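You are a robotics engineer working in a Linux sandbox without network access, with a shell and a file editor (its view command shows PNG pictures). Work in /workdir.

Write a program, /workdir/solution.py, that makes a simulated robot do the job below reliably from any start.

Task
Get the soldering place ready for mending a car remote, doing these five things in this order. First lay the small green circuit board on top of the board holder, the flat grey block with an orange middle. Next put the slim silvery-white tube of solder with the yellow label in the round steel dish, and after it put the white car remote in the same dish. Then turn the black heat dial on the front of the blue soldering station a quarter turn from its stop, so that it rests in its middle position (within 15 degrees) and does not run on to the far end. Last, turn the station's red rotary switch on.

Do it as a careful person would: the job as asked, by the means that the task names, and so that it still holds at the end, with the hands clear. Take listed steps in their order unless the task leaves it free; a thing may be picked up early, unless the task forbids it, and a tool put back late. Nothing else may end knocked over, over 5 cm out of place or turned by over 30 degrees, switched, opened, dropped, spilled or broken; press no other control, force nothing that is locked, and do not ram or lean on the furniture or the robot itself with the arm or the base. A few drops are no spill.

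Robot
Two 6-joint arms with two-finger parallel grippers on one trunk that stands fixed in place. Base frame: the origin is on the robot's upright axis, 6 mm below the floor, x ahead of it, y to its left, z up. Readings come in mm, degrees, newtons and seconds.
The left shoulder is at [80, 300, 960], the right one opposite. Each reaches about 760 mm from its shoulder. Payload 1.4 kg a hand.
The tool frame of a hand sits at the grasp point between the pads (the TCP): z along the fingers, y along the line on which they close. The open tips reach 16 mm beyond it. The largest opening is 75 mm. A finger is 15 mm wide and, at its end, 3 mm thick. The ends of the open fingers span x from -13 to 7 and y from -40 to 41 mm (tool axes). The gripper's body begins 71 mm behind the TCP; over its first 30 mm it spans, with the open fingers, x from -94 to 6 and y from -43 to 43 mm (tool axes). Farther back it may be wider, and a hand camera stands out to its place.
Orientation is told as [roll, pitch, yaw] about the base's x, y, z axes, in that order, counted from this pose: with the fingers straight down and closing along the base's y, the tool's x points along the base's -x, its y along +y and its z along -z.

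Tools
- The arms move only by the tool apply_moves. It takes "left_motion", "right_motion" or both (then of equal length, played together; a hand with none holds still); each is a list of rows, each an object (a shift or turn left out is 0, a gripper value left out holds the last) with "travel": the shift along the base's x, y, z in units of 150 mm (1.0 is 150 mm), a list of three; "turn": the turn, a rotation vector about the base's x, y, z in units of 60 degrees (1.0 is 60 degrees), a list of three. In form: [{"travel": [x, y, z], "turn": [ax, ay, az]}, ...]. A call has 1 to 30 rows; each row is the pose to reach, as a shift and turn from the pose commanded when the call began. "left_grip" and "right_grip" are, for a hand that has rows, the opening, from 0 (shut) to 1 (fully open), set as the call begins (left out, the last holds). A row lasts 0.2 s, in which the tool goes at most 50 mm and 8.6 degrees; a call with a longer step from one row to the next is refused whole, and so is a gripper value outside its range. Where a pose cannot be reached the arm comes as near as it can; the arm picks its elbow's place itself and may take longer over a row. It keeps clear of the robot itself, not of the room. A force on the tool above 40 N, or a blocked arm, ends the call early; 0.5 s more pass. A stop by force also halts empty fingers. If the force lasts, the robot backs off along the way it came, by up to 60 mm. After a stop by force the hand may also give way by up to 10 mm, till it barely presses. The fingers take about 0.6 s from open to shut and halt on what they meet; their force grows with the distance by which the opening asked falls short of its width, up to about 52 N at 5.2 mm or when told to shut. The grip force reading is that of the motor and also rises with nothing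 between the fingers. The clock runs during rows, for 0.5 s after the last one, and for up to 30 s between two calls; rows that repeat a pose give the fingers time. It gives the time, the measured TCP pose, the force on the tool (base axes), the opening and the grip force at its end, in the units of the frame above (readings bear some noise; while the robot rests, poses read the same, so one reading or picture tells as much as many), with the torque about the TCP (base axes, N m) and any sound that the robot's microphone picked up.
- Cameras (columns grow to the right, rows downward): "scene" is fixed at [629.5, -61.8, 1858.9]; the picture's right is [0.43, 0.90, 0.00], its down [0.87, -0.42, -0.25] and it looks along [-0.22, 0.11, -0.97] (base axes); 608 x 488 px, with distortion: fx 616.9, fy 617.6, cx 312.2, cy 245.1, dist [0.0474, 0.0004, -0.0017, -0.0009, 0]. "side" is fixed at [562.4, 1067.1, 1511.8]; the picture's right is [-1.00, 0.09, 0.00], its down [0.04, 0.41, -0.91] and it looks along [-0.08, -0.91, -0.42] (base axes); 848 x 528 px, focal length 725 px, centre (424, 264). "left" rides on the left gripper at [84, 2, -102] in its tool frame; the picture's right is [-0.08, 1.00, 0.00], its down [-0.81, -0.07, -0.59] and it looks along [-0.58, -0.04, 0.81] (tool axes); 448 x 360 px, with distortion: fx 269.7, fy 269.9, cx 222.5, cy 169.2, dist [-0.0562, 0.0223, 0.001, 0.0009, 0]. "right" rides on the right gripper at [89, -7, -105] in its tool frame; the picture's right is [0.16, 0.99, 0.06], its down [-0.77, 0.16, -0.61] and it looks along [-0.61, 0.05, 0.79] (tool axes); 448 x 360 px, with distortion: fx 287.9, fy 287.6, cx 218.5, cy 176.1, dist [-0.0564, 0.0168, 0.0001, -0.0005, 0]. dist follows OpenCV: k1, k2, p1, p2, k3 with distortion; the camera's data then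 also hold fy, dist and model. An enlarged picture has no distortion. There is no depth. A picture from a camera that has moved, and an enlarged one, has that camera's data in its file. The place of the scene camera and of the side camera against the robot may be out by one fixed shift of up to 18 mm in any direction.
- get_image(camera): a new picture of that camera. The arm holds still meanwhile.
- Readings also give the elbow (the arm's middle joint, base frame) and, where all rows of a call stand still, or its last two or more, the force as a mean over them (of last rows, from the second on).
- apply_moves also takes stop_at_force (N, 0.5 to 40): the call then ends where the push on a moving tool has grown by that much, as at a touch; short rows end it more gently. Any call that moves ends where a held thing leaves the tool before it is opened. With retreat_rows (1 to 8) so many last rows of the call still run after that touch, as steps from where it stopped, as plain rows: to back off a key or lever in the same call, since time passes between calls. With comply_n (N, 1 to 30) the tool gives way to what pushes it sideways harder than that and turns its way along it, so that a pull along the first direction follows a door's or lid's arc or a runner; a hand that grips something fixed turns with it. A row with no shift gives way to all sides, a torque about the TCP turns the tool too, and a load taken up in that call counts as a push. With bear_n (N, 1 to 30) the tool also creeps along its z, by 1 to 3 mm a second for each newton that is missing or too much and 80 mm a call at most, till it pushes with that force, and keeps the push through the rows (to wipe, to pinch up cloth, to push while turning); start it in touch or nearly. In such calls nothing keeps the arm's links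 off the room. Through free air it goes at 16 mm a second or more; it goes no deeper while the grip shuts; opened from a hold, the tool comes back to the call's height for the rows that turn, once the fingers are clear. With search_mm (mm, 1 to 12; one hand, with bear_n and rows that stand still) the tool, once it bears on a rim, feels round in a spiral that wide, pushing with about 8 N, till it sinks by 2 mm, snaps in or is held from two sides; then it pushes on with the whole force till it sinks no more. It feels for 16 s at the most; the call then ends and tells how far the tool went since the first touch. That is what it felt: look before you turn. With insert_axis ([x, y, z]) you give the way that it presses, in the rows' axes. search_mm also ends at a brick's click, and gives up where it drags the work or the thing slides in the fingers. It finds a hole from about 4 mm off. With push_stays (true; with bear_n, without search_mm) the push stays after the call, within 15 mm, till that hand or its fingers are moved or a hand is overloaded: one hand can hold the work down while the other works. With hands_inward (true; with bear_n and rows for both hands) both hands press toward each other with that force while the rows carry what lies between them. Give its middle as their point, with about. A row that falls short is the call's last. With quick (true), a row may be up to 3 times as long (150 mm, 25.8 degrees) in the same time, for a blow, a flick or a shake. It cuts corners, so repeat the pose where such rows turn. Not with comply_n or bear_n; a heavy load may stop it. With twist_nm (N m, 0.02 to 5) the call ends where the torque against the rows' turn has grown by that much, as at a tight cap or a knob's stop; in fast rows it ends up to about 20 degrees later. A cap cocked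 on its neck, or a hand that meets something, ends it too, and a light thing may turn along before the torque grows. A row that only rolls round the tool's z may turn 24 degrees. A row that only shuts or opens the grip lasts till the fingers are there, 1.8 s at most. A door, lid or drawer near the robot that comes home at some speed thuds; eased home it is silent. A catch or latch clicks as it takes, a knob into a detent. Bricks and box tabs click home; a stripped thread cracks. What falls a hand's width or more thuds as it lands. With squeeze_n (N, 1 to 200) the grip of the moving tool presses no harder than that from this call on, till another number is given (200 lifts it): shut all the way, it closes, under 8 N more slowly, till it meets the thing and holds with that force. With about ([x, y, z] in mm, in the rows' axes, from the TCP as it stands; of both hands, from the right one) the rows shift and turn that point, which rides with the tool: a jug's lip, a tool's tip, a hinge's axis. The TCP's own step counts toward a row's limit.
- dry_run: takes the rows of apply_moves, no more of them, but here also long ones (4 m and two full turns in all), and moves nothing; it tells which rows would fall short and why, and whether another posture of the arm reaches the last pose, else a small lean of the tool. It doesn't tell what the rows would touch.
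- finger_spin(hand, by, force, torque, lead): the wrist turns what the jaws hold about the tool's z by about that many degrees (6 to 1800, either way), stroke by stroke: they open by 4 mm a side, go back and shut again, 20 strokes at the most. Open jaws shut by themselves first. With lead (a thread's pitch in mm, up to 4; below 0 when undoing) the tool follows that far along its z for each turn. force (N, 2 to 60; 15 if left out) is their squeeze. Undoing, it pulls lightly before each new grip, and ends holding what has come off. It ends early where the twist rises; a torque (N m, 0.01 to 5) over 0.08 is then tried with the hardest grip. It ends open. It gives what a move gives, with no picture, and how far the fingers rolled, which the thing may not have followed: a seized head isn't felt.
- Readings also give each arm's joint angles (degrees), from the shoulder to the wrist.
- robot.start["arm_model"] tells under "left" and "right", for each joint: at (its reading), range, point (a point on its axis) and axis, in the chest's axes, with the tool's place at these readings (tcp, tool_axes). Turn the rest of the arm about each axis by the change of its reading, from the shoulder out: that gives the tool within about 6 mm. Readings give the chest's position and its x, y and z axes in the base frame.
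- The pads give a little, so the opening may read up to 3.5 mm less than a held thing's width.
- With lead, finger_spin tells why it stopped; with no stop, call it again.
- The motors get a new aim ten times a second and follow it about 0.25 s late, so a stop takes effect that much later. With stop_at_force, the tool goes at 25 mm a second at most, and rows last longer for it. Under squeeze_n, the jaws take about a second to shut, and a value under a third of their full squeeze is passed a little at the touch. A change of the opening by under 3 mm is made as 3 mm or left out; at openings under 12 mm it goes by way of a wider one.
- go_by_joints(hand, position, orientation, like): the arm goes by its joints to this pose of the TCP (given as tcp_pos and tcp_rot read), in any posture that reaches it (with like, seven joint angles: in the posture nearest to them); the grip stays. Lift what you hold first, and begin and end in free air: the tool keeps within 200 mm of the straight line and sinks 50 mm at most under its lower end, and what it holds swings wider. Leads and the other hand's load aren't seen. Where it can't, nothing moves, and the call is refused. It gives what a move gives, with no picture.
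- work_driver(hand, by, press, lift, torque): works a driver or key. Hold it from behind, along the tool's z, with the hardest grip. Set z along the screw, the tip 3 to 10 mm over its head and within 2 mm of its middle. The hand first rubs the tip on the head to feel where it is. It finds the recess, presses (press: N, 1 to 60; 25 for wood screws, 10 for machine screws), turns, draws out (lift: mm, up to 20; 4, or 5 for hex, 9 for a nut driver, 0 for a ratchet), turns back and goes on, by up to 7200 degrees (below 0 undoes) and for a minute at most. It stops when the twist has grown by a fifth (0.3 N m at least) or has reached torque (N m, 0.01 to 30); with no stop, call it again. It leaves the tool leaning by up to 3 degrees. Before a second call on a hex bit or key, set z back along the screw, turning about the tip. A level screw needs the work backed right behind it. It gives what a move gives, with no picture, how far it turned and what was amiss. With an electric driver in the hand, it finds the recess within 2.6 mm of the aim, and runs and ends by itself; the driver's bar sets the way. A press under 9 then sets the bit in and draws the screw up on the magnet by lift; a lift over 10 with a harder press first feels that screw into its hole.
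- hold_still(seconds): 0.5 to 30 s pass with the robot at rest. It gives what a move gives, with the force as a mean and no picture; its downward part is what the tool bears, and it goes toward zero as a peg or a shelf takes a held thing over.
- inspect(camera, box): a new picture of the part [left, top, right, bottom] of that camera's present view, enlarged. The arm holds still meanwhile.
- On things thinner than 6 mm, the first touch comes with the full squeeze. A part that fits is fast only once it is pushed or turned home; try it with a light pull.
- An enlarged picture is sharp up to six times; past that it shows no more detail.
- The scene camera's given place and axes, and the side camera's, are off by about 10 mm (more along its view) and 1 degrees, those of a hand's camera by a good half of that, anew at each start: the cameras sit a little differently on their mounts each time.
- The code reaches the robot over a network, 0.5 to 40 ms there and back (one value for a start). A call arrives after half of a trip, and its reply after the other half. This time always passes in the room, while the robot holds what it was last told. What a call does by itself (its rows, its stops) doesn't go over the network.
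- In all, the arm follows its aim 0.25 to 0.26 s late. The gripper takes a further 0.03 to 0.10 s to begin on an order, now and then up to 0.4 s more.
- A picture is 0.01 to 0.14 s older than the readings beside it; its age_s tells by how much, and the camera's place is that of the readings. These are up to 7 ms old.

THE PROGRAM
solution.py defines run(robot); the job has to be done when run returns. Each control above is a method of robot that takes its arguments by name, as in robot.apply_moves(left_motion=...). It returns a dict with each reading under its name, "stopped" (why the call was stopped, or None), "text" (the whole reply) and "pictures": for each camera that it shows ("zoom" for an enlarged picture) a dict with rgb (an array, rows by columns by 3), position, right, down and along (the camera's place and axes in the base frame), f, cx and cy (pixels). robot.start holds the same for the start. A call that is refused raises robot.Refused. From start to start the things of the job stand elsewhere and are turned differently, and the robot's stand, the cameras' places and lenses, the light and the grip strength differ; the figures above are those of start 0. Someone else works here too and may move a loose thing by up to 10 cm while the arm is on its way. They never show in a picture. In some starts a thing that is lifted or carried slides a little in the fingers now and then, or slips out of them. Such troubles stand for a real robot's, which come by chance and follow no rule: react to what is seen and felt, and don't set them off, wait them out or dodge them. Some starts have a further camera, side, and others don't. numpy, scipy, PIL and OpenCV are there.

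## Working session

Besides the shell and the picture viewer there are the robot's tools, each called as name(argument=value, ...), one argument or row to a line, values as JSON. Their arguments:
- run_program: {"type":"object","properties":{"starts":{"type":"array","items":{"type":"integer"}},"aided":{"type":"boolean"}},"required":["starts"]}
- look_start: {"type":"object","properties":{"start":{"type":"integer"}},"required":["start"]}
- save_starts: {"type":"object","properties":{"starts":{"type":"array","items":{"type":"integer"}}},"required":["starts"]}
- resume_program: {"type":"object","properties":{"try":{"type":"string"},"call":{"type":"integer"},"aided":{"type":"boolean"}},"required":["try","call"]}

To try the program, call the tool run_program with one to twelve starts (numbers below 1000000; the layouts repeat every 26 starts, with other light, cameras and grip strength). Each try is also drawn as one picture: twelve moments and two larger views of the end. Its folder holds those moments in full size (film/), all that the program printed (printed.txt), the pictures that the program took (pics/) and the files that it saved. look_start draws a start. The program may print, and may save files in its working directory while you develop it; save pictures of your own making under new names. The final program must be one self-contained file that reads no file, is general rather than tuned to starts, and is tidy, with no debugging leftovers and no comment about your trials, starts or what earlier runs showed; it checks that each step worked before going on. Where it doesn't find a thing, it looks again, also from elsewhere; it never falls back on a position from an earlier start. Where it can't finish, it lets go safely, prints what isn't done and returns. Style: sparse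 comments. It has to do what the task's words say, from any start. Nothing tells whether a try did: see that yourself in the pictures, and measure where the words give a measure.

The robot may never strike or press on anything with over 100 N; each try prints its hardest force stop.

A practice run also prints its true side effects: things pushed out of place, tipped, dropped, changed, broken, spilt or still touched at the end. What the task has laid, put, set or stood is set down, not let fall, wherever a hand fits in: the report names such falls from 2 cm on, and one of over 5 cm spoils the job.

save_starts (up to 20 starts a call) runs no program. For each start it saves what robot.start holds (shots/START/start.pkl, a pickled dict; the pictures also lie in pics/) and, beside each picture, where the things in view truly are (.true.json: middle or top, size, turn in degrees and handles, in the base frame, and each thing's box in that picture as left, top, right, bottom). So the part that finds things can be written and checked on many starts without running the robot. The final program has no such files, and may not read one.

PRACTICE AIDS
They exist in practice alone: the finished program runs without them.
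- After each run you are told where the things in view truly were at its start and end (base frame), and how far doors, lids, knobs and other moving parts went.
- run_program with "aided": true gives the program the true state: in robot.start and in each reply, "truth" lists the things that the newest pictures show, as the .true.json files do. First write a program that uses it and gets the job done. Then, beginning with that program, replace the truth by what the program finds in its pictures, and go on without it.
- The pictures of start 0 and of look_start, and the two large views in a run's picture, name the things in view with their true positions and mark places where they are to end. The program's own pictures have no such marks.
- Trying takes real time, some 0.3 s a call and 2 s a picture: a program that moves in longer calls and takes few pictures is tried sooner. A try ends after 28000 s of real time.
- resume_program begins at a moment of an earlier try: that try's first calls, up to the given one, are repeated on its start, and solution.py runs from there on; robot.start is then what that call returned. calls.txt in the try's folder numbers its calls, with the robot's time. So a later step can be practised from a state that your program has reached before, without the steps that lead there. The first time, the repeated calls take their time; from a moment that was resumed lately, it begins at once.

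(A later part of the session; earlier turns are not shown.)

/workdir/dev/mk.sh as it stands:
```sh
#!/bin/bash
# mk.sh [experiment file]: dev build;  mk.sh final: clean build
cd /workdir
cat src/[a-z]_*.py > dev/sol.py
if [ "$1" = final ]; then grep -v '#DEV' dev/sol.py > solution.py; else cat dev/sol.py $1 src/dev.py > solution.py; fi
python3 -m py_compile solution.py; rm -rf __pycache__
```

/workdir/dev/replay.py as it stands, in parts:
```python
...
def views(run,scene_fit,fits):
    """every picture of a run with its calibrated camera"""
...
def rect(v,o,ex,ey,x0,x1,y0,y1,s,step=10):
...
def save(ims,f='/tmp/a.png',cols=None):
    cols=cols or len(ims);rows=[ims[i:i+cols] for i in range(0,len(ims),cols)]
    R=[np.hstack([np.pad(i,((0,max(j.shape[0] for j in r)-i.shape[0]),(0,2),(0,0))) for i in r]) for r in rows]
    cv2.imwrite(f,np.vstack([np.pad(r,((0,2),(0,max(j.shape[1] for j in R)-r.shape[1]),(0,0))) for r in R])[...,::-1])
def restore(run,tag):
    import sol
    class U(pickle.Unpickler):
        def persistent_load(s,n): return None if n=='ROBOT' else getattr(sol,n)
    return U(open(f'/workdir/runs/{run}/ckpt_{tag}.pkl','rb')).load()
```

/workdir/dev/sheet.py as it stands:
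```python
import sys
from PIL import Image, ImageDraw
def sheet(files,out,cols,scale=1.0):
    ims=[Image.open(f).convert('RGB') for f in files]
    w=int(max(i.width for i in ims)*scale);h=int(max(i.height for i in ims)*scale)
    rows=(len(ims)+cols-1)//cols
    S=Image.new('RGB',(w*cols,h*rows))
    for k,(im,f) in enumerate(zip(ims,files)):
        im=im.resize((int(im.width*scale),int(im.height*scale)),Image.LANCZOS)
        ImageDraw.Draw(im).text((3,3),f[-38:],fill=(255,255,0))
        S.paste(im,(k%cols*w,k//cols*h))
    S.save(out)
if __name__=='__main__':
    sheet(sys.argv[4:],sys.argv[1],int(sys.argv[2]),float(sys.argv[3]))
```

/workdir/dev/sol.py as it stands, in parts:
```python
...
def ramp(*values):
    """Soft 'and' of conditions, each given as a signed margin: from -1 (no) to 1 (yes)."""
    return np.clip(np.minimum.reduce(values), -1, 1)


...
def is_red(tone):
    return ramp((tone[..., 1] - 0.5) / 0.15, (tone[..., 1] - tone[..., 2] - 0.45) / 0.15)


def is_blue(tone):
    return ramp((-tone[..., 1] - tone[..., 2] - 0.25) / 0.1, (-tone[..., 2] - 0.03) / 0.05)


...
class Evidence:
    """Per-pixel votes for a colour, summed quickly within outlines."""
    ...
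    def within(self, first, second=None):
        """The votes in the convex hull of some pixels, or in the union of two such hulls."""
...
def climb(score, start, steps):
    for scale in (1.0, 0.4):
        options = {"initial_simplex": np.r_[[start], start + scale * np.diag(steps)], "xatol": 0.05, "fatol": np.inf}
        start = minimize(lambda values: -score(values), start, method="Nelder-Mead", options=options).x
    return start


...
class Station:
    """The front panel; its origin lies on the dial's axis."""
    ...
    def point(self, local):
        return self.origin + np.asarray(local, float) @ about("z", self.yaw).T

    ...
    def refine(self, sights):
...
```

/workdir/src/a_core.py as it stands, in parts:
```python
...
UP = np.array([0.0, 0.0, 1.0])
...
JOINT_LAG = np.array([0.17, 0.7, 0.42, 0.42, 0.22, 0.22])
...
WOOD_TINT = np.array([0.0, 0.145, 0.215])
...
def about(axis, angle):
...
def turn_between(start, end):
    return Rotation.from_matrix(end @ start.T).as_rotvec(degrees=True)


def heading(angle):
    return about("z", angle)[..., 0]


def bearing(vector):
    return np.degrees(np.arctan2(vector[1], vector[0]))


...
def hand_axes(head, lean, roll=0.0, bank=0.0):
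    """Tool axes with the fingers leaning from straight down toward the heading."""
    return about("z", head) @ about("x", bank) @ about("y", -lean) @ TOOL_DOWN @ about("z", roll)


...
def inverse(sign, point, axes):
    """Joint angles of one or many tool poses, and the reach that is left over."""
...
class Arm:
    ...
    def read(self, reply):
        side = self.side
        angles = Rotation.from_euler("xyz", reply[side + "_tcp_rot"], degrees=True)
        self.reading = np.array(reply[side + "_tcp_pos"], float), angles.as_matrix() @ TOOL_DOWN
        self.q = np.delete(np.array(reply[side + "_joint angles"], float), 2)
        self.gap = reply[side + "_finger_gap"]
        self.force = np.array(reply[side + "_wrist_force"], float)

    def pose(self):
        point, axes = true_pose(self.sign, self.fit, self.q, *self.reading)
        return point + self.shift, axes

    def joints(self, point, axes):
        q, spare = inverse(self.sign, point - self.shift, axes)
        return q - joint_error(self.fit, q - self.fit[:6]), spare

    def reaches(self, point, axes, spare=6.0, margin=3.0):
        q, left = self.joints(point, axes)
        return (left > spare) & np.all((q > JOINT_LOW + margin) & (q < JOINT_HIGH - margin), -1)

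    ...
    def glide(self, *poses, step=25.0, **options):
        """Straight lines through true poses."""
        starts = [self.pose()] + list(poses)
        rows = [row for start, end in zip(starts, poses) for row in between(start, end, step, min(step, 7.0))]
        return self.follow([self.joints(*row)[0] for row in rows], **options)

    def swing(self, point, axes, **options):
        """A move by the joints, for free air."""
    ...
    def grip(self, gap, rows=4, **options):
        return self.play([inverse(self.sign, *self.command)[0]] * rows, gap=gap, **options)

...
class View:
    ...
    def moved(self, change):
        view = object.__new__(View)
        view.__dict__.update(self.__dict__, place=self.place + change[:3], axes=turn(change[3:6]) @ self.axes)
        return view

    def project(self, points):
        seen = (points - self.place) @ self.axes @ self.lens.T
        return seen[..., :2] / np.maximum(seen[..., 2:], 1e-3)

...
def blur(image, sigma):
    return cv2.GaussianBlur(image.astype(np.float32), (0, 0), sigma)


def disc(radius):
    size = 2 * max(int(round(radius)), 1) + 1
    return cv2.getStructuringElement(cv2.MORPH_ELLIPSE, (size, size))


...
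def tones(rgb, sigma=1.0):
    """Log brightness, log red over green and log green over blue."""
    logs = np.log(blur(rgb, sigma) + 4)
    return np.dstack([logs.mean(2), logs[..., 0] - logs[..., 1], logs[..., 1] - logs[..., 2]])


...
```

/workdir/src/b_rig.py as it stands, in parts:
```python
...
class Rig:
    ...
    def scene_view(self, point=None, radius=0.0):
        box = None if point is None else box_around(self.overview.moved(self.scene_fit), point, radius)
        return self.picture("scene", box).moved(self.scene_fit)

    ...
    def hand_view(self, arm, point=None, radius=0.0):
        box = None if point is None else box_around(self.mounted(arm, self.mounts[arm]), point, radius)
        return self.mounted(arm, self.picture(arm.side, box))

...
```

View /tmp/a.png

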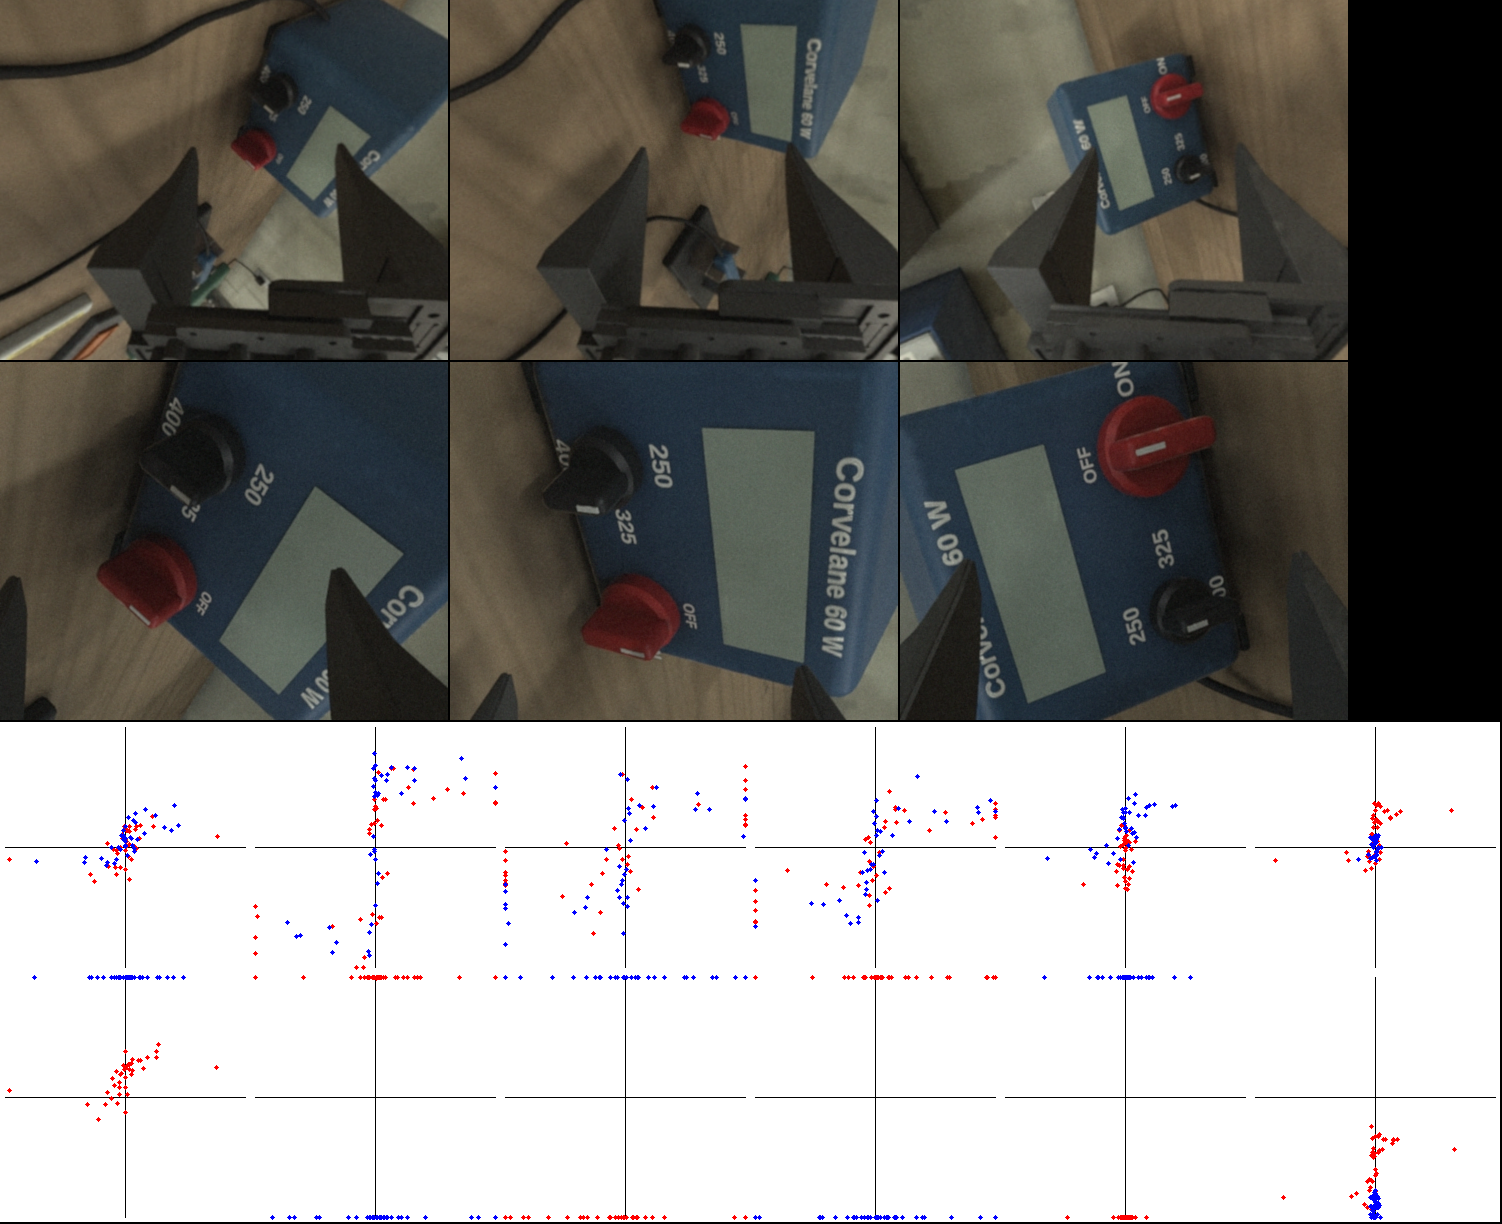

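```bash
cd /workdir/dev && python3 - <<'E'
from replay import *
for run in ('006_start5','006_start20','007_start20','005_start4'):
    try: rig,V=views(run,np.zeros(7),[np.zeros(15)]*2)
    except Exception as e: print(e);continue
    for v in V:
        if not v.zoom and v.i<40: continue
        t=tones(v.rgb,2).reshape(-1,3);w=t[:,1]+t[:,2]
        red=t[(t[:,1]>.8)&(t[:,2]<.3)];blue=t[w<-.5];wood=t[(w>.3)&(w<.7)&(t[:,1]>0)]
        f=lambda a: np.median(a,0) if len(a)>300 else ''
        print(run,v.i,v.cam,v.zoom,'mean',v.rgb.mean().round(),'red',f(red),'blue',f(blue),'wood',f(wood))
E
```

```text
006_start5 5 scene True mean 82.0 red [ 3.99  1.06 -0.1 ] blue [ 4.26 -0.33 -0.25] wood [4.49 0.15 0.2 ]
006_start5 6 scene True mean 83.0 red  blue  wood [4.6  0.15 0.19]
006_start5 7 scene True mean 82.0 red [ 4.02  1.07 -0.11] blue [ 4.31 -0.33 -0.25] wood [4.45 0.16 0.21]
006_start5 8 scene True mean 86.0 red  blue  wood [4.54 0.15 0.21]
006_start5 37 scene True mean 78.0 red [ 4.02  1.12 -0.11] blue [ 4.33 -0.31 -0.24] wood [4.51 0.16 0.2 ]
006_start5 40 left True mean 64.0 red [ 3.57  1.02 -0.06] blue [ 4.03 -0.29 -0.23] wood [4.36 0.18 0.21]
006_start5 42 left False mean 83.0 red [ 3.83  1.09 -0.04] blue [ 4.1  -0.35 -0.17] wood [4.57 0.13 0.25]
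006_start5 43 left True mean 68.0 red [ 3.7   1.15 -0.08] blue [ 3.94 -0.29 -0.24] wood [4.38 0.18 0.21]
006_start5 46 right False mean 72.0 red [3.79 1.17 0.07] blue [ 4.11 -0.25 -0.31] wood [4.48 0.19 0.23]
006_start5 47 right True mean 69.0 red  blue  wood [3.59 0.11 0.22]
006_start5 51 side True mean 71.0 red  blue [ 4.13 -0.27 -0.32] wood [4.59 0.14 0.19]
006_start5 52 side True mean 62.0 red  blue  wood [4.7  0.14 0.19]
006_start5 54 side True mean 72.0 red  blue  wood [4.58 0.14 0.19]
006_start5 55 side True mean 66.0 red  blue  wood [4.61 0.14 0.19]
006_start5 57 scene True mean 75.0 red  blue  wood [4.48 0.15 0.2 ]
006_start5 58 scene True mean 85.0 red  blue  wood [4.59 0.15 0.2 ]
006_start5 60 scene True mean 79.0 red [ 3.95  1.07 -0.11] blue [ 4.31 -0.33 -0.25] wood [4.49 0.15 0.2 ]
006_start5 61 scene True mean 75.0 red  blue [ 4.2  -0.3  -0.24] wood [4.56 0.15 0.21]
006_start20 6 scene True mean 92.0 red [4.07 0.89 0.01] blue [ 4.35 -0.34 -0.25] wood [4.56 0.09 0.22]
006_start20 7 scene True mean 92.0 red  blue  wood [4.37 0.07 0.3 ]
006_start20 8 scene True mean 91.0 red  blue [ 4.3  -0.32 -0.23] wood [4.52 0.09 0.22]
006_start20 9 scene True mean 71.0 red  blue  wood 
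006_start20 38 scene True mean 77.0 red [4.   0.9  0.01] blue [ 4.28 -0.33 -0.24] wood [4.47 0.09 0.21]
006_start20 40 left False mean 69.0 red  blue [ 4.12 -0.44 -0.21] wood [4.51 0.15 0.25]
006_start20 41 left True mean 72.0 red [3.56 0.93 0.06] blue [ 3.98 -0.3  -0.21] wood [4.49 0.11 0.22]
006_start20 43 left False mean 78.0 red  blue [ 4.19 -0.44 -0.2 ] wood [4.62 0.14 0.24]
006_start20 44 left True mean 47.0 red  blue  wood [4.31 0.1  0.24]
006_start20 47 right False mean 72.0 red [ 3.87  1.15 -0.09] blue [ 4.07 -0.25 -0.32] wood [4.52 0.22 0.16]
006_start20 48 right True mean 82.0 red  blue [ 4.13 -0.33 -0.22] wood 
006_start20 52 side True mean 96.0 red  blue  wood [4.66 0.12 0.21]
006_start20 53 side True mean 89.0 red  blue  wood [4.74 0.12 0.2 ]
006_start20 55 side True mean 102.0 red [3.66 0.84 0.09] blue  wood [4.69 0.12 0.2 ]
006_start20 56 side True mean 102.0 red  blue  wood [4.75 0.12 0.2 ]
006_start20 58 scene True mean 81.0 red [4.   0.89 0.01] blue [ 4.27 -0.33 -0.24] wood [4.39 0.09 0.22]
006_start20 59 scene True mean 73.0 red  blue [ 3.99 -0.3  -0.22] wood [4.48 0.09 0.22]
006_start20 61 scene True mean 79.0 red  blue [ 4.27 -0.34 -0.24] wood [4.45 0.09 0.22]
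006_start20 62 scene True mean 65.0 red  blue [ 4.29 -0.33 -0.24] wood [4.28 0.09 0.22]
007_start20 6 scene True mean 92.0 red [4.07 0.89 0.01] blue [ 4.35 -0.34 -0.25] wood [4.56 0.09 0.22]
007_start20 7 scene True mean 92.0 red  blue  wood [4.37 0.07 0.3 ]
007_start20 8 scene True mean 91.0 red  blue [ 4.3  -0.32 -0.23] wood [4.52 0.09 0.22]
007_start20 9 scene True mean 71.0 red  blue  wood 
007_start20 38 scene True mean 79.0 red [3.99 0.89 0.01] blue [ 4.28 -0.34 -0.24] wood [4.46 0.09 0.22]
007_start20 47 left False mean 66.0 red [ 3.46  0.89 -0.  ] blue  wood [4.46 0.14 0.24]
007_start20 48 left True mean 55.0 red [3.46 0.85 0.06] blue [ 3.88 -0.3  -0.21] wood [4.33 0.11 0.22]
007_start20 56 left False mean 68.0 red [ 3.62  1.   -0.  ] blue  wood [4.44 0.14 0.25]
007_start20 57 left True mean 66.0 red [3.63 0.92 0.05] blue [ 3.93 -0.3  -0.22] wood [4.4  0.11 0.22]
007_start20 65 left False mean 75.0 red [3.91 0.94 0.01] blue  wood [4.44 0.15 0.25]
007_start20 66 left True mean 53.0 red [3.67 0.92 0.07] blue [ 3.93 -0.3  -0.21] wood [4.09 0.12 0.23]
[Errno 2] No such file or directory: '/workdir/runs/005_start4/log.pkl'
```

```bash
cd /workdir/dev && cat > v8.py <<'E'
from replay import *
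rig=restore('007_start20','a');_,V=views('007_start20',rig.scene_fit,[a.fit for a in rig.arms])
Z=[v for v in V if v.zoom and v.i>30]
cast=np.array([4.52,.09,.22])-WOOD_TINT
def ev(v):
    t=tones(v.rgb)-cast;w=t[...,1]+t[...,2];blue=is_blue(t);pl=np.median(t[...,0][blue>0.5])
    red=is_red(t);pale=ramp((t[...,0]-pl-0.28)/.15,(0.08-t[...,1])/.06,-blue)
    black=ramp(-blue,(0.22-w)/.08,(pl-0.05-t[...,0])/.2)
    return [red,pale,black,blue]
E=[ev(v) for v in Z]
st=Station();S=[(v,{st.switch:Evidence(e[0]),'mark':Evidence(e[1]),st.dial:Evidence(e[2])},[0,0]) for v,e in zip(Z,E)]
st.origin=np.array([718,107,rig.bench+30.]);st.yaw=5
for k in range(3): st.refine(S)
print(st.origin,st.yaw,rig.bench)
ims=[]
for v,e in zip(Z,E):
    ims+= [cv2.resize(((np.dstack(e[:3])+1)*127).astype(np.uint8),(448,358))]
F=about('z',st.yaw)
for v in Z: ims.append(rect(v,st.origin,-F[:,1],-UP,-40,100,-90,35,3.2))
for v in Z: ims.append(rect(v,st.point([-28,0,0]),-F[:,1],-UP,-15,75,-25,25,5))
save(ims,cols=4)
E
python3 v8.py
```

```text
   station moved by [-1.   0.7  1.9 -0.3]
   station moved by [-0. -0. -0.  0.]
   station moved by [ 0. -0. -0. -0.]
[717.07 107.64 927.98] 4.644773212692257 896.1240445371943
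```

View /tmp/a.png

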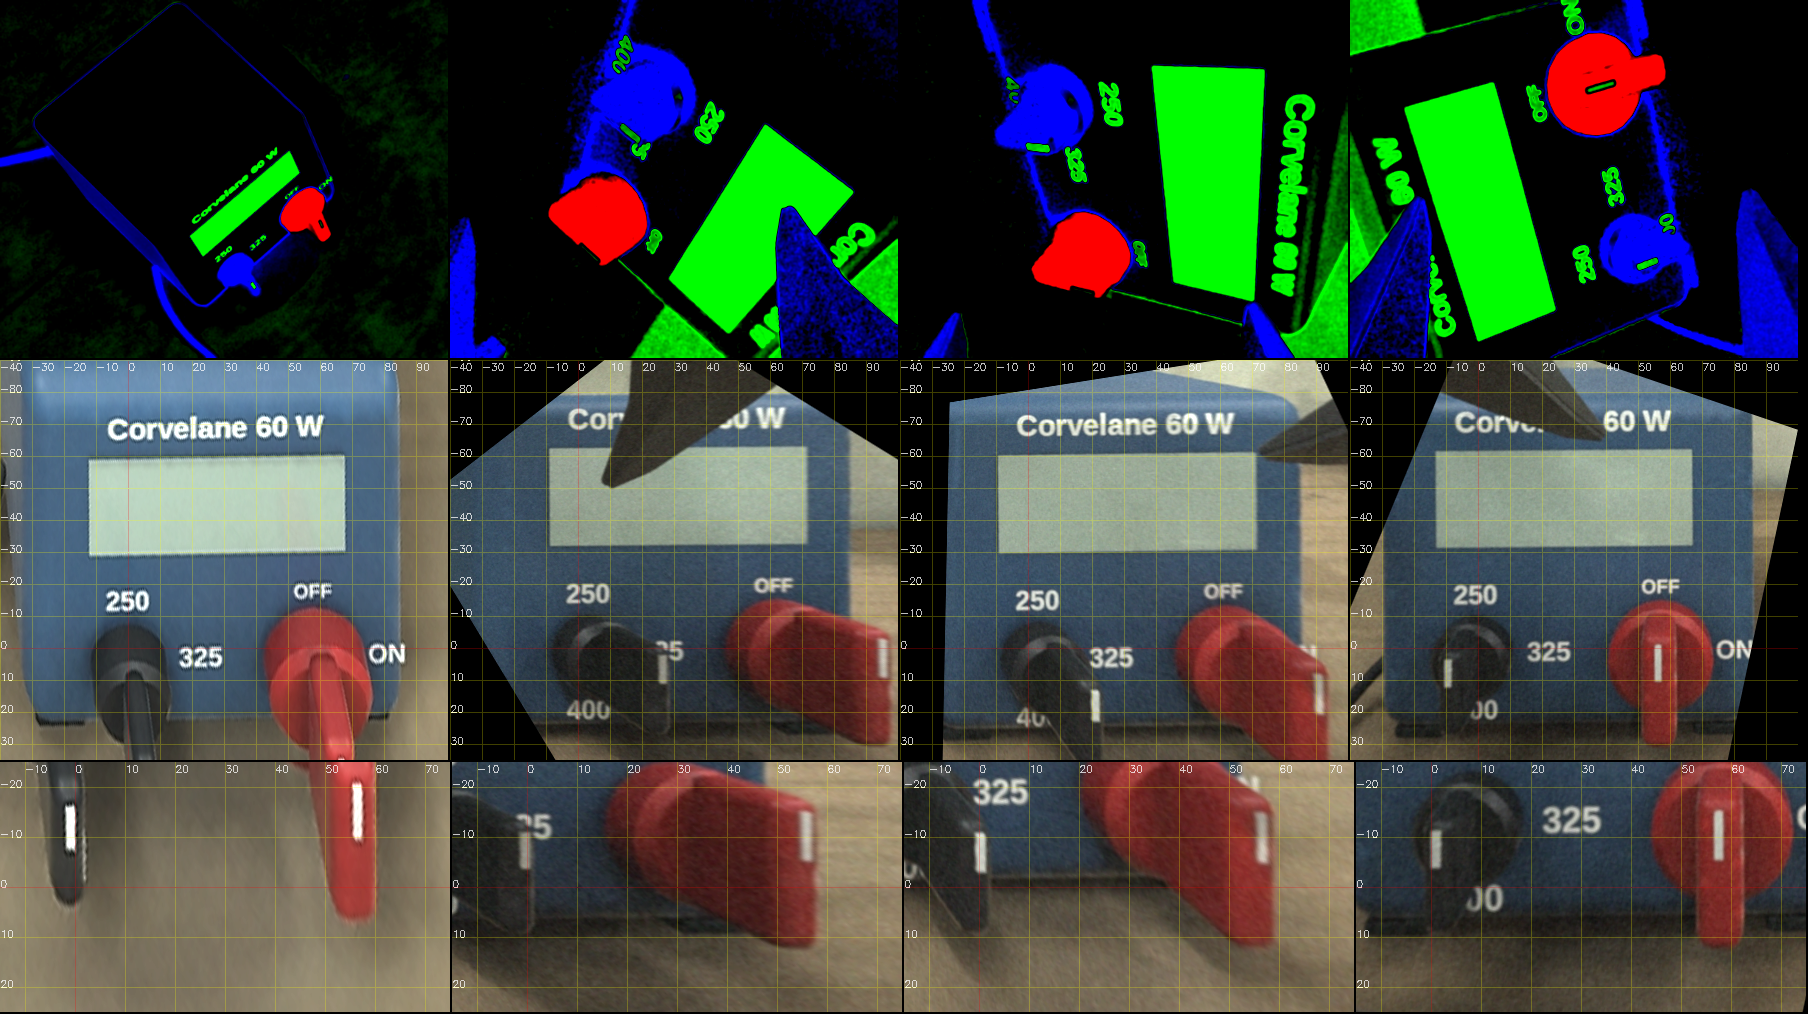

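```bash
cd /workdir/dev && cat > v9.py <<'E'
from replay import *
rig=restore('007_start20','a');_,V=views('007_start20',rig.scene_fit,[a.fit for a in rig.arms])
Z=[v for v in V if v.zoom and v.i>30]
cast=np.array([4.52,.09,.22])-WOOD_TINT
def ev(v):
    t=tones(v.rgb,.8)-cast;w=t[...,1]+t[...,2];blue=is_blue(t);pl=np.median(t[...,0][blue>0.5])
    red=is_red(t);pale=ramp((t[...,0]-pl-0.45)/.15,(0.08-t[...,1])/.06,-blue)
    black=ramp(-blue,(0.22-w)/.08,(pl-0.05-t[...,0])/.2)
    g=np.log(blur(v.rgb[...,1],.7)+4);top=cv2.morphologyEx(g,cv2.MORPH_TOPHAT,disc(7))
    return [Evidence(x) for x in (red,pale,black,ramp((top-.7)/.2))]
E=[ev(v) for v in Z]
ring=about("x",np.arange(0.0,360,12))[...,2]
def score(p,k):
    d0,R,D,F,re,ha,R2,D2,F2,re2,ha2,m0,m1,n0,n1,dy=G if k is not None else p
    tot=0
    for i,(v,e) in enumerate(zip(Z,E)):
        if k is not None and i!=k: continue
        q=P[i] if k is None else p
        pr=lambda a: v.project(q[:3]+np.array(a,float)@(about('z',q[3])).T)
        tot+=e[1].within(pr([[0,dy+y,d0+z] for y in(-40,40) for z in(-15,15)]))
        for ee,y0,r,d,f,l,h,a,b in((e[0],-58,R,D,F,re,ha,m0,m1),(e[2],0,R2,D2,F2,re2,ha2,n0,n1)):
            tot+=(1 if y0 else .3)*ee.within(pr(np.concatenate([(r-c)*ring+[-o,y0,0] for o,c in((0,0),(d-1,0),(d,1))])),pr([[-o,y0+y*(h-c),z*(l-c)] for y in(-1,1) for z in(-1,1) for o,c in((d,.3),(f-1.3,.3),(f,1.3))]))
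            tot+=4*e[3].within(pr([[-f-.3,y0+y,z] for y in(-1,1) for z in(a,b)]))
    return tot
G=np.array([47,16,7,25,15,4,13,7,24,12,3,5,14,3.5,11,-29.]);P=[np.array([713,107.3,928,5.]) for v in Z];P[0][0]+=1.5
for it in range(6):
    for k in range(4): P[k]=climb(lambda p:score(p,k),P[k],[1]*4)
    G=climb(lambda p:score(p,None),G,[.7]*16)
print(G,*P,sep='\n')
E
python3 v9.py
```

```text
[ 47.16  15.25   9.32  23.41  15.08   3.92  11.32   9.74  23.66  10.86   3.72   2.94  12.95   1.91   9.86 -28.06]
[720.17 106.98 919.54   5.07]
[715.71 105.71 928.53   4.96]
[715.2  106.   927.12   5.28]
[716.92 108.78 927.6    5.61]
```

```bash
cd /workdir && cat > dev/e3.py <<'E'
def fork(head,lean,yaw,ang):
    F=about('z',yaw)@about('x',ang);R=hand_axes(head,lean,ang);z=R[:,2]
    n,u=F[:,1],F[:,2]
    y1=n-z*(z@n);y2=np.cross(u,z);y=y1/np.linalg.norm(y1)+y2/np.linalg.norm(y2);y/=np.linalg.norm(y)
    return np.c_[np.cross(y,z),y,z]
def experiment(robot):
    rig=restore(robot,'/workdir/runs/007_start20/ckpt_a.pkl');L,R=rig.arms;T=robot.truth
    L.lags=np.array([JOINT_LAG,-JOINT_LAG]);L.shift=np.zeros(3)
    o=np.array([715,107,927.8]);F=about('z',5.)
    p,A=L.pose();L.glide((p+[-30,0,60],A))
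    for name,y in(('soldering heat dial',0),('soldering station switch',-58)):
        G=o+F@[-19.5,y,0];hd,ln=2,58
        def P(a,back=0):
            A=fork(hd,ln,5.,a);return G-(9.5+back)*A[:,2],A
        def show(tag,a):
            rig.hand_view(L,G,45);p,A=L.pose()
            print(tag,a,'knob',T[name]['now'],'gap',L.gap,'dev',(p+9.5*A[:,2]-G).round(1),turn_between(P(a)[1],A).round(1),'F',L.force,robot.log[-2][2].get('left_torque'),robot.log[-2][2].get('left_finger_force'))
        print(L.joints(*P(0)),L.joints(*P(90)))
        L.swing(*P(0,60),gap=22);L.glide(P(0,15));L.glide(P(0),step=6);show('at',0)
        L.grip(0,6,squeeze_n=15);show('shut',0)
        for a in(15,30):L.glide(P(a),step=5);show('roll',a)
        L.grip(22);show('open',30);L.grip(0,6)
        for a in(45,60):L.glide(P(a),step=5);show('roll',a)
        L.grip(22);show('open',60);L.grip(0,6)
        for a in(75,90):L.glide(P(a),step=5);show('roll',a)
        L.grip(24);show('open',90)
        L.glide(P(90,40));show('back',90)
E
dev/mk.sh dev/e3.py; tail -3 runs/007_start20/calls.txt
```

```text
64 96.9 s apply_moves
65 96.9 s get_image
66 97.2 s inspect
```

resume_program(
  try="007_start20",
  call=66,
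  aided=true,
)

```text
start 20: the program ran to its end; ended at 155 s after 57 calls; force stops 0; side effects: none; picture: runs/008_start20/film.png
truly, at the start (base frame, mm): remote circuit board middle [429.0, -81.0, 899.0], turned 115.0 degrees; board holder middle [534.0, -244.0, 908.0], turned 37.0 degrees; solder dispenser middle [503.0, -75.0, 906.0], turned 157.0 degrees; steel parts dish middle [456.0, 198.0, 919.0], turned -87.0 degrees; car remote middle [421.0, 64.0, 905.0], turned -146.0 degrees; soldering heat dial middle [705.0, 106.0, 928.0], turned to 0.0 degrees (shut 0.0, open 180.0); soldering station switch middle [710.0, 48.0, 928.0], turned to 0.0 degrees (shut 0.0, open 90.0); grimy lock cylinder middle [440.0, 424.0, 914.0], turned 36.0 degrees; service bench pliers drawer middle [569.0, -329.0, 787.0], slid to 0.0 (shut 0.0, open 320.0); grimy lock cylinder middle [532.0, 321.0, 914.0], turned 97.0 degrees; service bench drivers drawer middle [500.0, 413.0, 787.0], slid to 0.0 (shut 0.0, open 320.0); ultrasonic cleaner lid middle [582.0, 599.0, 1052.0], turned to -0.0 degrees (shut 0.0, open 95.0); iron rest middle [680.0, -166.0, 927.0], turned -85.0 degrees; soldering iron middle [681.0, -181.0, 947.0], turned -85.0 degrees
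truly, at the end (base frame, mm): remote circuit board middle [429.0, -81.0, 899.0], turned 115.0 degrees; board holder middle [534.0, -244.0, 908.0], turned 37.0 degrees; solder dispenser middle [503.0, -75.0, 906.0], turned 157.0 degrees; steel parts dish middle [484.0, 218.0, 919.0], turned -110.0 degrees; car remote middle [421.0, 64.0, 905.0], turned -146.0 degrees; soldering heat dial middle [704.0, 109.0, 928.0], turned to 90.4 degrees (shut 0.0, open 180.0); soldering station switch middle [708.0, 51.0, 928.0], turned to 90.0 degrees (shut 0.0, open 90.0); soldering iron lead middle [591.0, 66.0, 905.0]; soldering station middle [776.0, 85.0, 953.0], turned -86.0 degrees; soldering iron middle [681.0, -181.0, 947.0], turned -85.0 degrees; iron rest middle [680.0, -166.0, 927.0], turned -85.0 degrees; soldering station cord middle [928.0, 183.0, 918.0]; grimy lock cylinder middle [532.0, 321.0, 914.0], turned 97.0 degrees; shell one drawer middle [942.0, 120.0, 1239.0], slid to 0.0 (shut 0.0, open 110.0); shell two drawer middle [951.0, 20.0, 1239.0], slid to 0.0 (shut 0.0, open 110.0); service bench pliers drawer middle [569.0, -329.0, 787.0], slid to 0.0 (shut 0.0, open 320.0)
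truly, parts that move: soldering heat dial turns from 0 (shut) to 180 (open) degrees: 0 at the start, 0 to 90.6 on the way, 90.4 at the end; soldering station switch turns from 0 (shut) to 90 (open) degrees: 0 at the start, 0 to 90 on the way, 90 at the end; service bench pliers drawer slides from 0 (shut) to 320 (open) mm: 0 at the start, 0 to 0 on the way, 0 at the end; service bench drivers drawer slides from 0 (shut) to 320 (open) mm: 0 at the start, 0 to 0 on the way, 0 at the end; ultrasonic cleaner lid turns from 0 (shut) to 95 (open) degrees: -0 at the start, -0 to -0 on the way, -0 at the end; shell one drawer slides from 0 (shut) to 110 (open) mm: 0 at the start, 0 to 0 on the way, 0 at the end; shell two drawer slides from 0 (shut) to 110 (open) mm: 0 at the start, 0 to 0 on the way, 0 at the end
```

```bash
cd /workdir && grep -v '^$' runs/008_start20/printed.txt | cut -c1-210; python3 dev/sheet.py /tmp/a.png 6 .6 $(ls runs/008_start20/pics/*zoom.png | tail -24)
```

```text
(array([ 20.6 ,  53.77,  53.11,  17.26, 107.52,  17.65]), np.float64(29.71341657989808)) (array([ 25.86,  55.04,  58.89,  11.42, 111.84, -69.12]), np.float64(39.02025637420445))
at 0 knob 0.0 gap 22.3 dev [-0.5  0.5  0.6] [ 0.  -0.1  0.2] F [-7.9  2.5 -0.8] [-0.06, -0.03, 0.04] 0.0
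shut 0 knob 0.1 gap 7.6 dev [-0.1  2.2 -3.2] [0.2 0.3 0.3] F [-5.7  1.8 -0.5] [0.07, 0.04, 0.23] 16.6
roll 15 knob 11.0 gap 8.8 dev [-1.1  0.2 -3. ] [-1.3  0.2  1.5] F [-7.4  2.3 -0.3] [-0.19, -0.22, 0.38] 24.0
roll 30 knob 24.9 gap 10.5 dev [-1.   1.3 -3.1] [-1.   0.2  1.8] F [-8.   3.   0.5] [-0.1, -0.19, 0.38] 17.7
open 30 knob 6.7 gap 21.6 dev [-2.3 -0.  -4.4] [0.1 0.8 0.6] F [-8.5  3.4 -0.8] [-0.2, -0.19, 0.1] 0.5
roll 45 knob 38.9 gap 11.8 dev [-2.   1.3 -2.4] [-1.2  0.3  1.7] F [-1.2  0.7 -0.4] [-0.15, -0.14, 0.3] 17.5
roll 60 knob 55.4 gap 12.5 dev [-2.   2.  -1.3] [-0.5  0.4  1.3] F [-1.3  1.4 -2.3] [-0.04, -0.15, 0.23] 18.0
open 60 knob 65.4 gap 22.5 dev [-3.5  0.2 -4.6] [ 0.5  1.1 -0.1] F [ 2.7 -1.7  0.5] [0.01, 0.02, 0.06] 0.1
roll 75 knob 73.6 gap 12.7 dev [-1.4  1.9  0.4] [ 0.4 -0.1  1. ] F [ 3.1 -1.7  0.2] [0.01, -0.06, 0.13] 11.3
  !! 24 apply_moves None ['heard: click']
roll 90 knob 90.5 gap 12.6 dev [-0.9  1.9  0.5] [ 0.2 -0.2  0.9] F [ 4.5 -3.4 -0.2] [-0.1, -0.13, 0.06] 9.5
open 90 knob 90.6 gap 23.5 dev [-2.6 -0.2 -2.9] [0.3 0.7 0.1] F [ 2.2 -2.7 -0.5] [0.02, 0.02, 0.04] 0.1
back 90 knob 90.6 gap 23.7 dev [-34.   -2.3  19.6] [ 0.1 -0.1 -0.1] F [ 5.2 -3.2 -0.2] [0.04, 0.1, -0.06] 0.1
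(array([ 25.79,  69.17,  23.14,  33.  , 111.78,  20.84]), np.float64(1.6276905446511591)) (array([ 30.76,  69.04,  31.47,  26.21, 115.81, -65.91]), np.float64(5.960583559986901))
at 0 knob 0.0 gap 23.7 dev [0.5 0.9 1.7] [-0.2 -0.4  0.2] F [-8.8  3.3 -1.6] [-0.01, -0.07, 0.03] 0.1
shut 0 knob 0.1 gap 9.9 dev [ 0.4  2.4 -9.5] [0.4 0.7 0.1] F [-3.9  2.  -0.1] [0.07, -0.04, 0.12] 10.6
roll 15 knob 10.6 gap 11.3 dev [-1.6  1.9 -7.8] [-1.8  0.2  0.9] F [ 7.2 -3.6 -1. ] [-0.18, 0.15, 0.24] 18.2
roll 30 knob 24.0 gap 12.6 dev [-2.5  5.4 -6.9] [-1.5  0.2  1.2] F [ 1.9  0.5 -2.3] [-0.19, 0.16, 0.24] 18.4
open 30 knob 4.3 gap 21.0 dev [-4.3  5.5 -8.2] [-0.   0.5  0.5] F [ 0.   0.7 -1.7] [-0.18, -0.06, 0.04] 7.1
roll 45 knob 36.6 gap 13.3 dev [-5.4  8.3 -8.2] [-0.2  0.6  1.4] F [ 0.2  0.8 -0.1] [-0.26, -0.14, 0.12] 13.5
roll 60 knob 56.0 gap 13.4 dev [-6.1 11.1 -4.6] [1.  0.5 2.1] F [-1.2  0.2  0.9] [-0.02, -0.07, 0.17] 14.9
  !! 47 apply_moves None ['heard: click']
open 60 knob 89.1 gap 22.5 dev [-6.1  8.2 -0.6] [1.3 0.  1.2] F [-6.2  4.1 -0.1] [0.06, 0.07, 0.1] 0.2
roll 75 knob 83.0 gap 13.9 dev [-6.3  8.2  1.8] [2.4 1.1 1.3] F [ 0.6 -1.3  1.5] [0.05, -0.1, 0.0] 11.5
roll 90 knob 90.0 gap 12.7 dev [-7.5  9.8  1.5] [1.3 1.  2.6] F [ 7.7 -6.8  3. ] [-0.12, 0.1, 0.13] 13.4
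open 90 knob 90.0 gap 23.7 dev [-5.5  2.   2.8] [0.7 1.  0.5] F [-7.7  3.9 -0.7] [0.03, 0.06, 0.11] 0.1
back 90 knob 90.0 gap 23.7 dev [-35.   -0.7  19.3] [0.1 0.3 0. ] F [ 6.6 -4.2  0.4] [0.06, 0.07, -0.05] 0.1
cpu 0
```

View /tmp/a.png

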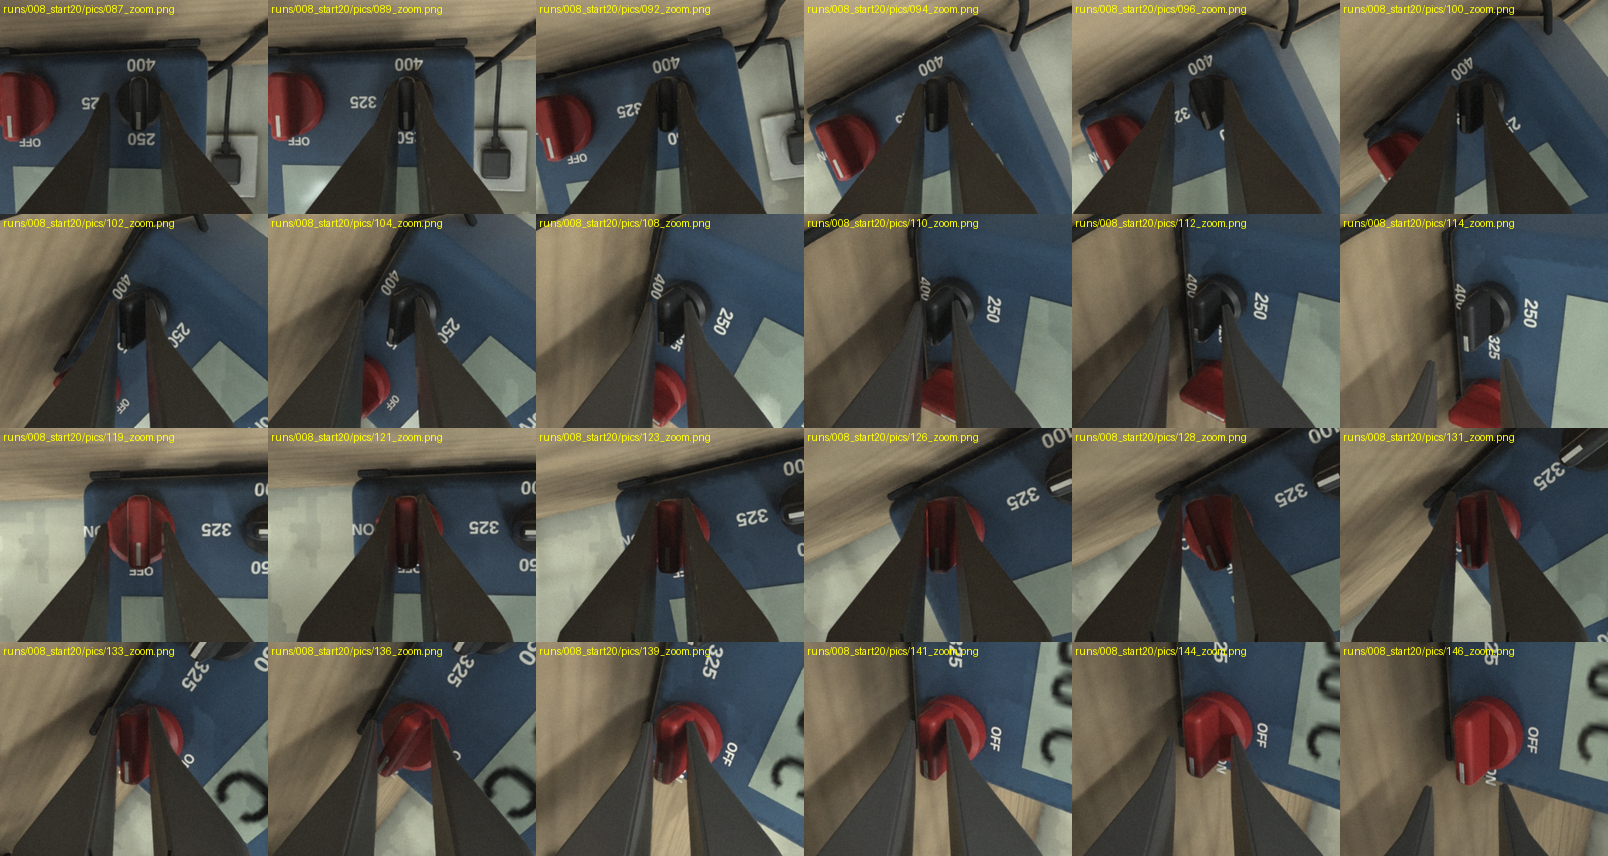

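```bash
cd /workdir
cat > dev/e4.py <<'E'
def experiment(robot):
    rig=restore(robot,'/workdir/runs/007_start20/ckpt_a.pkl');L,R=rig.arms;T=robot.truth
    L.lags=np.array([JOINT_LAG,-JOINT_LAG]);L.shift=np.zeros(3)
    p,A=L.pose();L.glide((p+[-30,0,110],A))
    def lag(t): print(t,(inverse(1,*L.command)[0]-inverse(1,*L.reading)[0]).round(2),(L.reading[0]-L.command[0]).round(1),L.gap)
    A=hand_axes(-20,55,90);p=np.array([640,60,rig.bench+90])
    for k in range(3):
        L.swing(p-60*A[:,2],A,gap=22);lag('swing');L.glide((p,A),step=6);lag('glide')
        if k==0: L.read(robot.hold_still(seconds=3));lag('still');L.grip(None,6);lag('rows');L.grip(None,6);lag('rows')
        if k==1: L.grip(0,6);lag('shut');L.grip(30,6);lag('open')
        if k==2: L.grip(0,6,squeeze_n=15);lag('squeeze');L.grip(30,6);lag('open')
    c=rig.overview.moved(rig.scene_fit).place
    m=np.array([600,230,rig.bench+230]);z=np.cross(np.cross(c-m,heading(-8)),c-m);z/=np.linalg.norm(z)
    for roll,gap in [(r,20) for r in range(-105,106,15)]+[(r,75) for r in(90,45,0,-45)]:
        A=hand_axes(bearing(z),np.degrees(np.arccos(-z[2])),roll);p=m+A@[44,0,90]
        if not L.reaches(p,A): print('no',roll,L.joints(p,A));continue
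        L.swing(p,A,gap=gap);rig.scene_view(m-20*z,170)
E
dev/mk.sh dev/e4.py
```

```text
(no output)
```

resume_program(
  try="007_start20",
  call=66,
  aided=true,
)

```text
start 20: the program ran to its end; ended at 164 s after 52 calls; force stops 0; side effects: key dish was pushed out of place; picture: runs/009_start20/film.png
truly, at the start (base frame, mm): remote circuit board middle [429.0, -81.0, 899.0], turned 115.0 degrees; board holder middle [534.0, -244.0, 908.0], turned 37.0 degrees; solder dispenser middle [503.0, -75.0, 906.0], turned 157.0 degrees; steel parts dish middle [456.0, 198.0, 919.0], turned -87.0 degrees; car remote middle [421.0, 64.0, 905.0], turned -146.0 degrees; soldering heat dial middle [705.0, 106.0, 928.0], turned to 0.0 degrees (shut 0.0, open 180.0); soldering station switch middle [710.0, 48.0, 928.0], turned to 0.0 degrees (shut 0.0, open 90.0); grimy lock cylinder middle [440.0, 424.0, 914.0], turned 36.0 degrees; service bench pliers drawer middle [569.0, -329.0, 787.0], slid to 0.0 (shut 0.0, open 320.0); grimy lock cylinder middle [532.0, 321.0, 914.0], turned 97.0 degrees; service bench drivers drawer middle [500.0, 413.0, 787.0], slid to 0.0 (shut 0.0, open 320.0); ultrasonic cleaner lid middle [582.0, 599.0, 1052.0], turned to -0.0 degrees (shut 0.0, open 95.0); iron rest middle [680.0, -166.0, 927.0], turned -85.0 degrees; soldering iron middle [681.0, -181.0, 947.0], turned -85.0 degrees
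truly, at the end (base frame, mm): remote circuit board middle [429.0, -81.0, 899.0], turned 115.0 degrees; board holder middle [534.0, -244.0, 908.0], turned 37.0 degrees; solder dispenser middle [503.0, -75.0, 906.0], turned 157.0 degrees; steel parts dish middle [481.0, 208.0, 919.0], turned -124.0 degrees; car remote middle [421.0, 64.0, 905.0], turned -146.0 degrees; soldering heat dial middle [705.0, 106.0, 928.0], turned to 0.0 degrees (shut 0.0, open 180.0); soldering station switch middle [710.0, 48.0, 928.0], turned to 0.0 degrees (shut 0.0, open 90.0); soldering station middle [777.0, 84.0, 953.0], turned -85.0 degrees; soldering iron lead middle [590.0, 65.0, 905.0]; shell one drawer middle [942.0, 120.0, 1239.0], slid to 0.0 (shut 0.0, open 110.0); strike five drawer middle [925.0, 299.0, 1239.0], slid to 0.0 (shut 0.0, open 110.0); grimy lock cylinder middle [532.0, 321.0, 914.0], turned 97.0 degrees; cam five drawer middle [925.0, 299.0, 1301.0], slid to 0.0 (shut 0.0, open 110.0); shell two drawer middle [951.0, 20.0, 1239.0], slid to 0.0 (shut 0.0, open 110.0); soldering station cord middle [928.0, 184.0, 918.0]; strike four drawer middle [916.0, 399.0, 1239.0], slid to 0.0 (shut 0.0, open 110.0)
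truly, parts that move: soldering heat dial turns from 0 (shut) to 180 (open) degrees: 0 at the start, 0 to 0 on the way, 0 at the end; soldering station switch turns from 0 (shut) to 90 (open) degrees: 0 at the start, 0 to 0 on the way, 0 at the end; service bench pliers drawer slides from 0 (shut) to 320 (open) mm: 0 at the start, 0 to 0 on the way, 0 at the end; service bench drivers drawer slides from 0 (shut) to 320 (open) mm: 0 at the start, 0 to 0 on the way, 0 at the end; ultrasonic cleaner lid turns from 0 (shut) to 95 (open) degrees: -0 at the start, -0 to -0 on the way, -0 at the end; shell one drawer slides from 0 (shut) to 110 (open) mm: 0 at the start, 0 to 0 on the way, 0 at the end; shell two drawer slides from 0 (shut) to 110 (open) mm: 0 at the start, 0 to 0 on the way, 0 at the end; chip two drawer slides from 0 (shut) to 110 (open) mm: 0 at the start, 0 to 0 on the way, 0 at the end
```

```bash
cd /workdir && grep -v '^$' runs/009_start20/printed.txt | cut -c1-210; python3 dev/sheet.py /tmp/a.png 5 .55 $(ls runs/009_start20/pics/*zoom.png | tail -19)
```

```text
swing [ 0.11 -0.6   0.27 -0.51  0.06 -0.05] [ 0.6  0.7 -5.5] 22.3
glide [-0.14  0.73 -0.26 -0.17 -0.15 -0.14] [-1.9 -0.3  5.2] 22.3
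still [-0.14  0.73 -0.26 -0.17 -0.15 -0.14] [-1.9 -0.3  5.2] 22.3
rows [-0.14  0.73 -0.26 -0.17 -0.15 -0.14] [-1.9 -0.3  5.2] 22.3
rows [-0.14  0.73 -0.26 -0.17 -0.15 -0.14] [-1.9 -0.3  5.2] 22.3
swing [ 0.29 -0.73  0.54  0.53  0.44  0.48] [ 4.4 -0.4 -1.1] 22.3
glide [-0.19  0.81 -0.49  0.01 -0.12 -0.14] [-2.4 -0.7  4.8] 22.3
shut [-0.18  0.86 -0.61  0.19 -0.07 -0.21] [-2.4 -0.8  4.9] 0.0
open [-0.16  0.8  -0.47  0.02 -0.04 -0.21] [-2.3 -0.7  4.7] 30.0
swing [ 0.19 -0.57  0.65  0.15  0.21  0.29] [ 3.4 -0.3 -0. ] 22.0
glide [-0.17  0.7  -0.35 -0.36 -0.18 -0.09] [-2.6 -0.1  3.6] 22.0
squeeze [-0.15  0.7  -0.41 -0.1  -0.2  -0.07] [-2.1 -0.1  4. ] 0.0
open [-0.16  0.67 -0.33 -0.05 -0.22 -0.06] [-1.8 -0.3  4.5] 30.0
cpu 0
```

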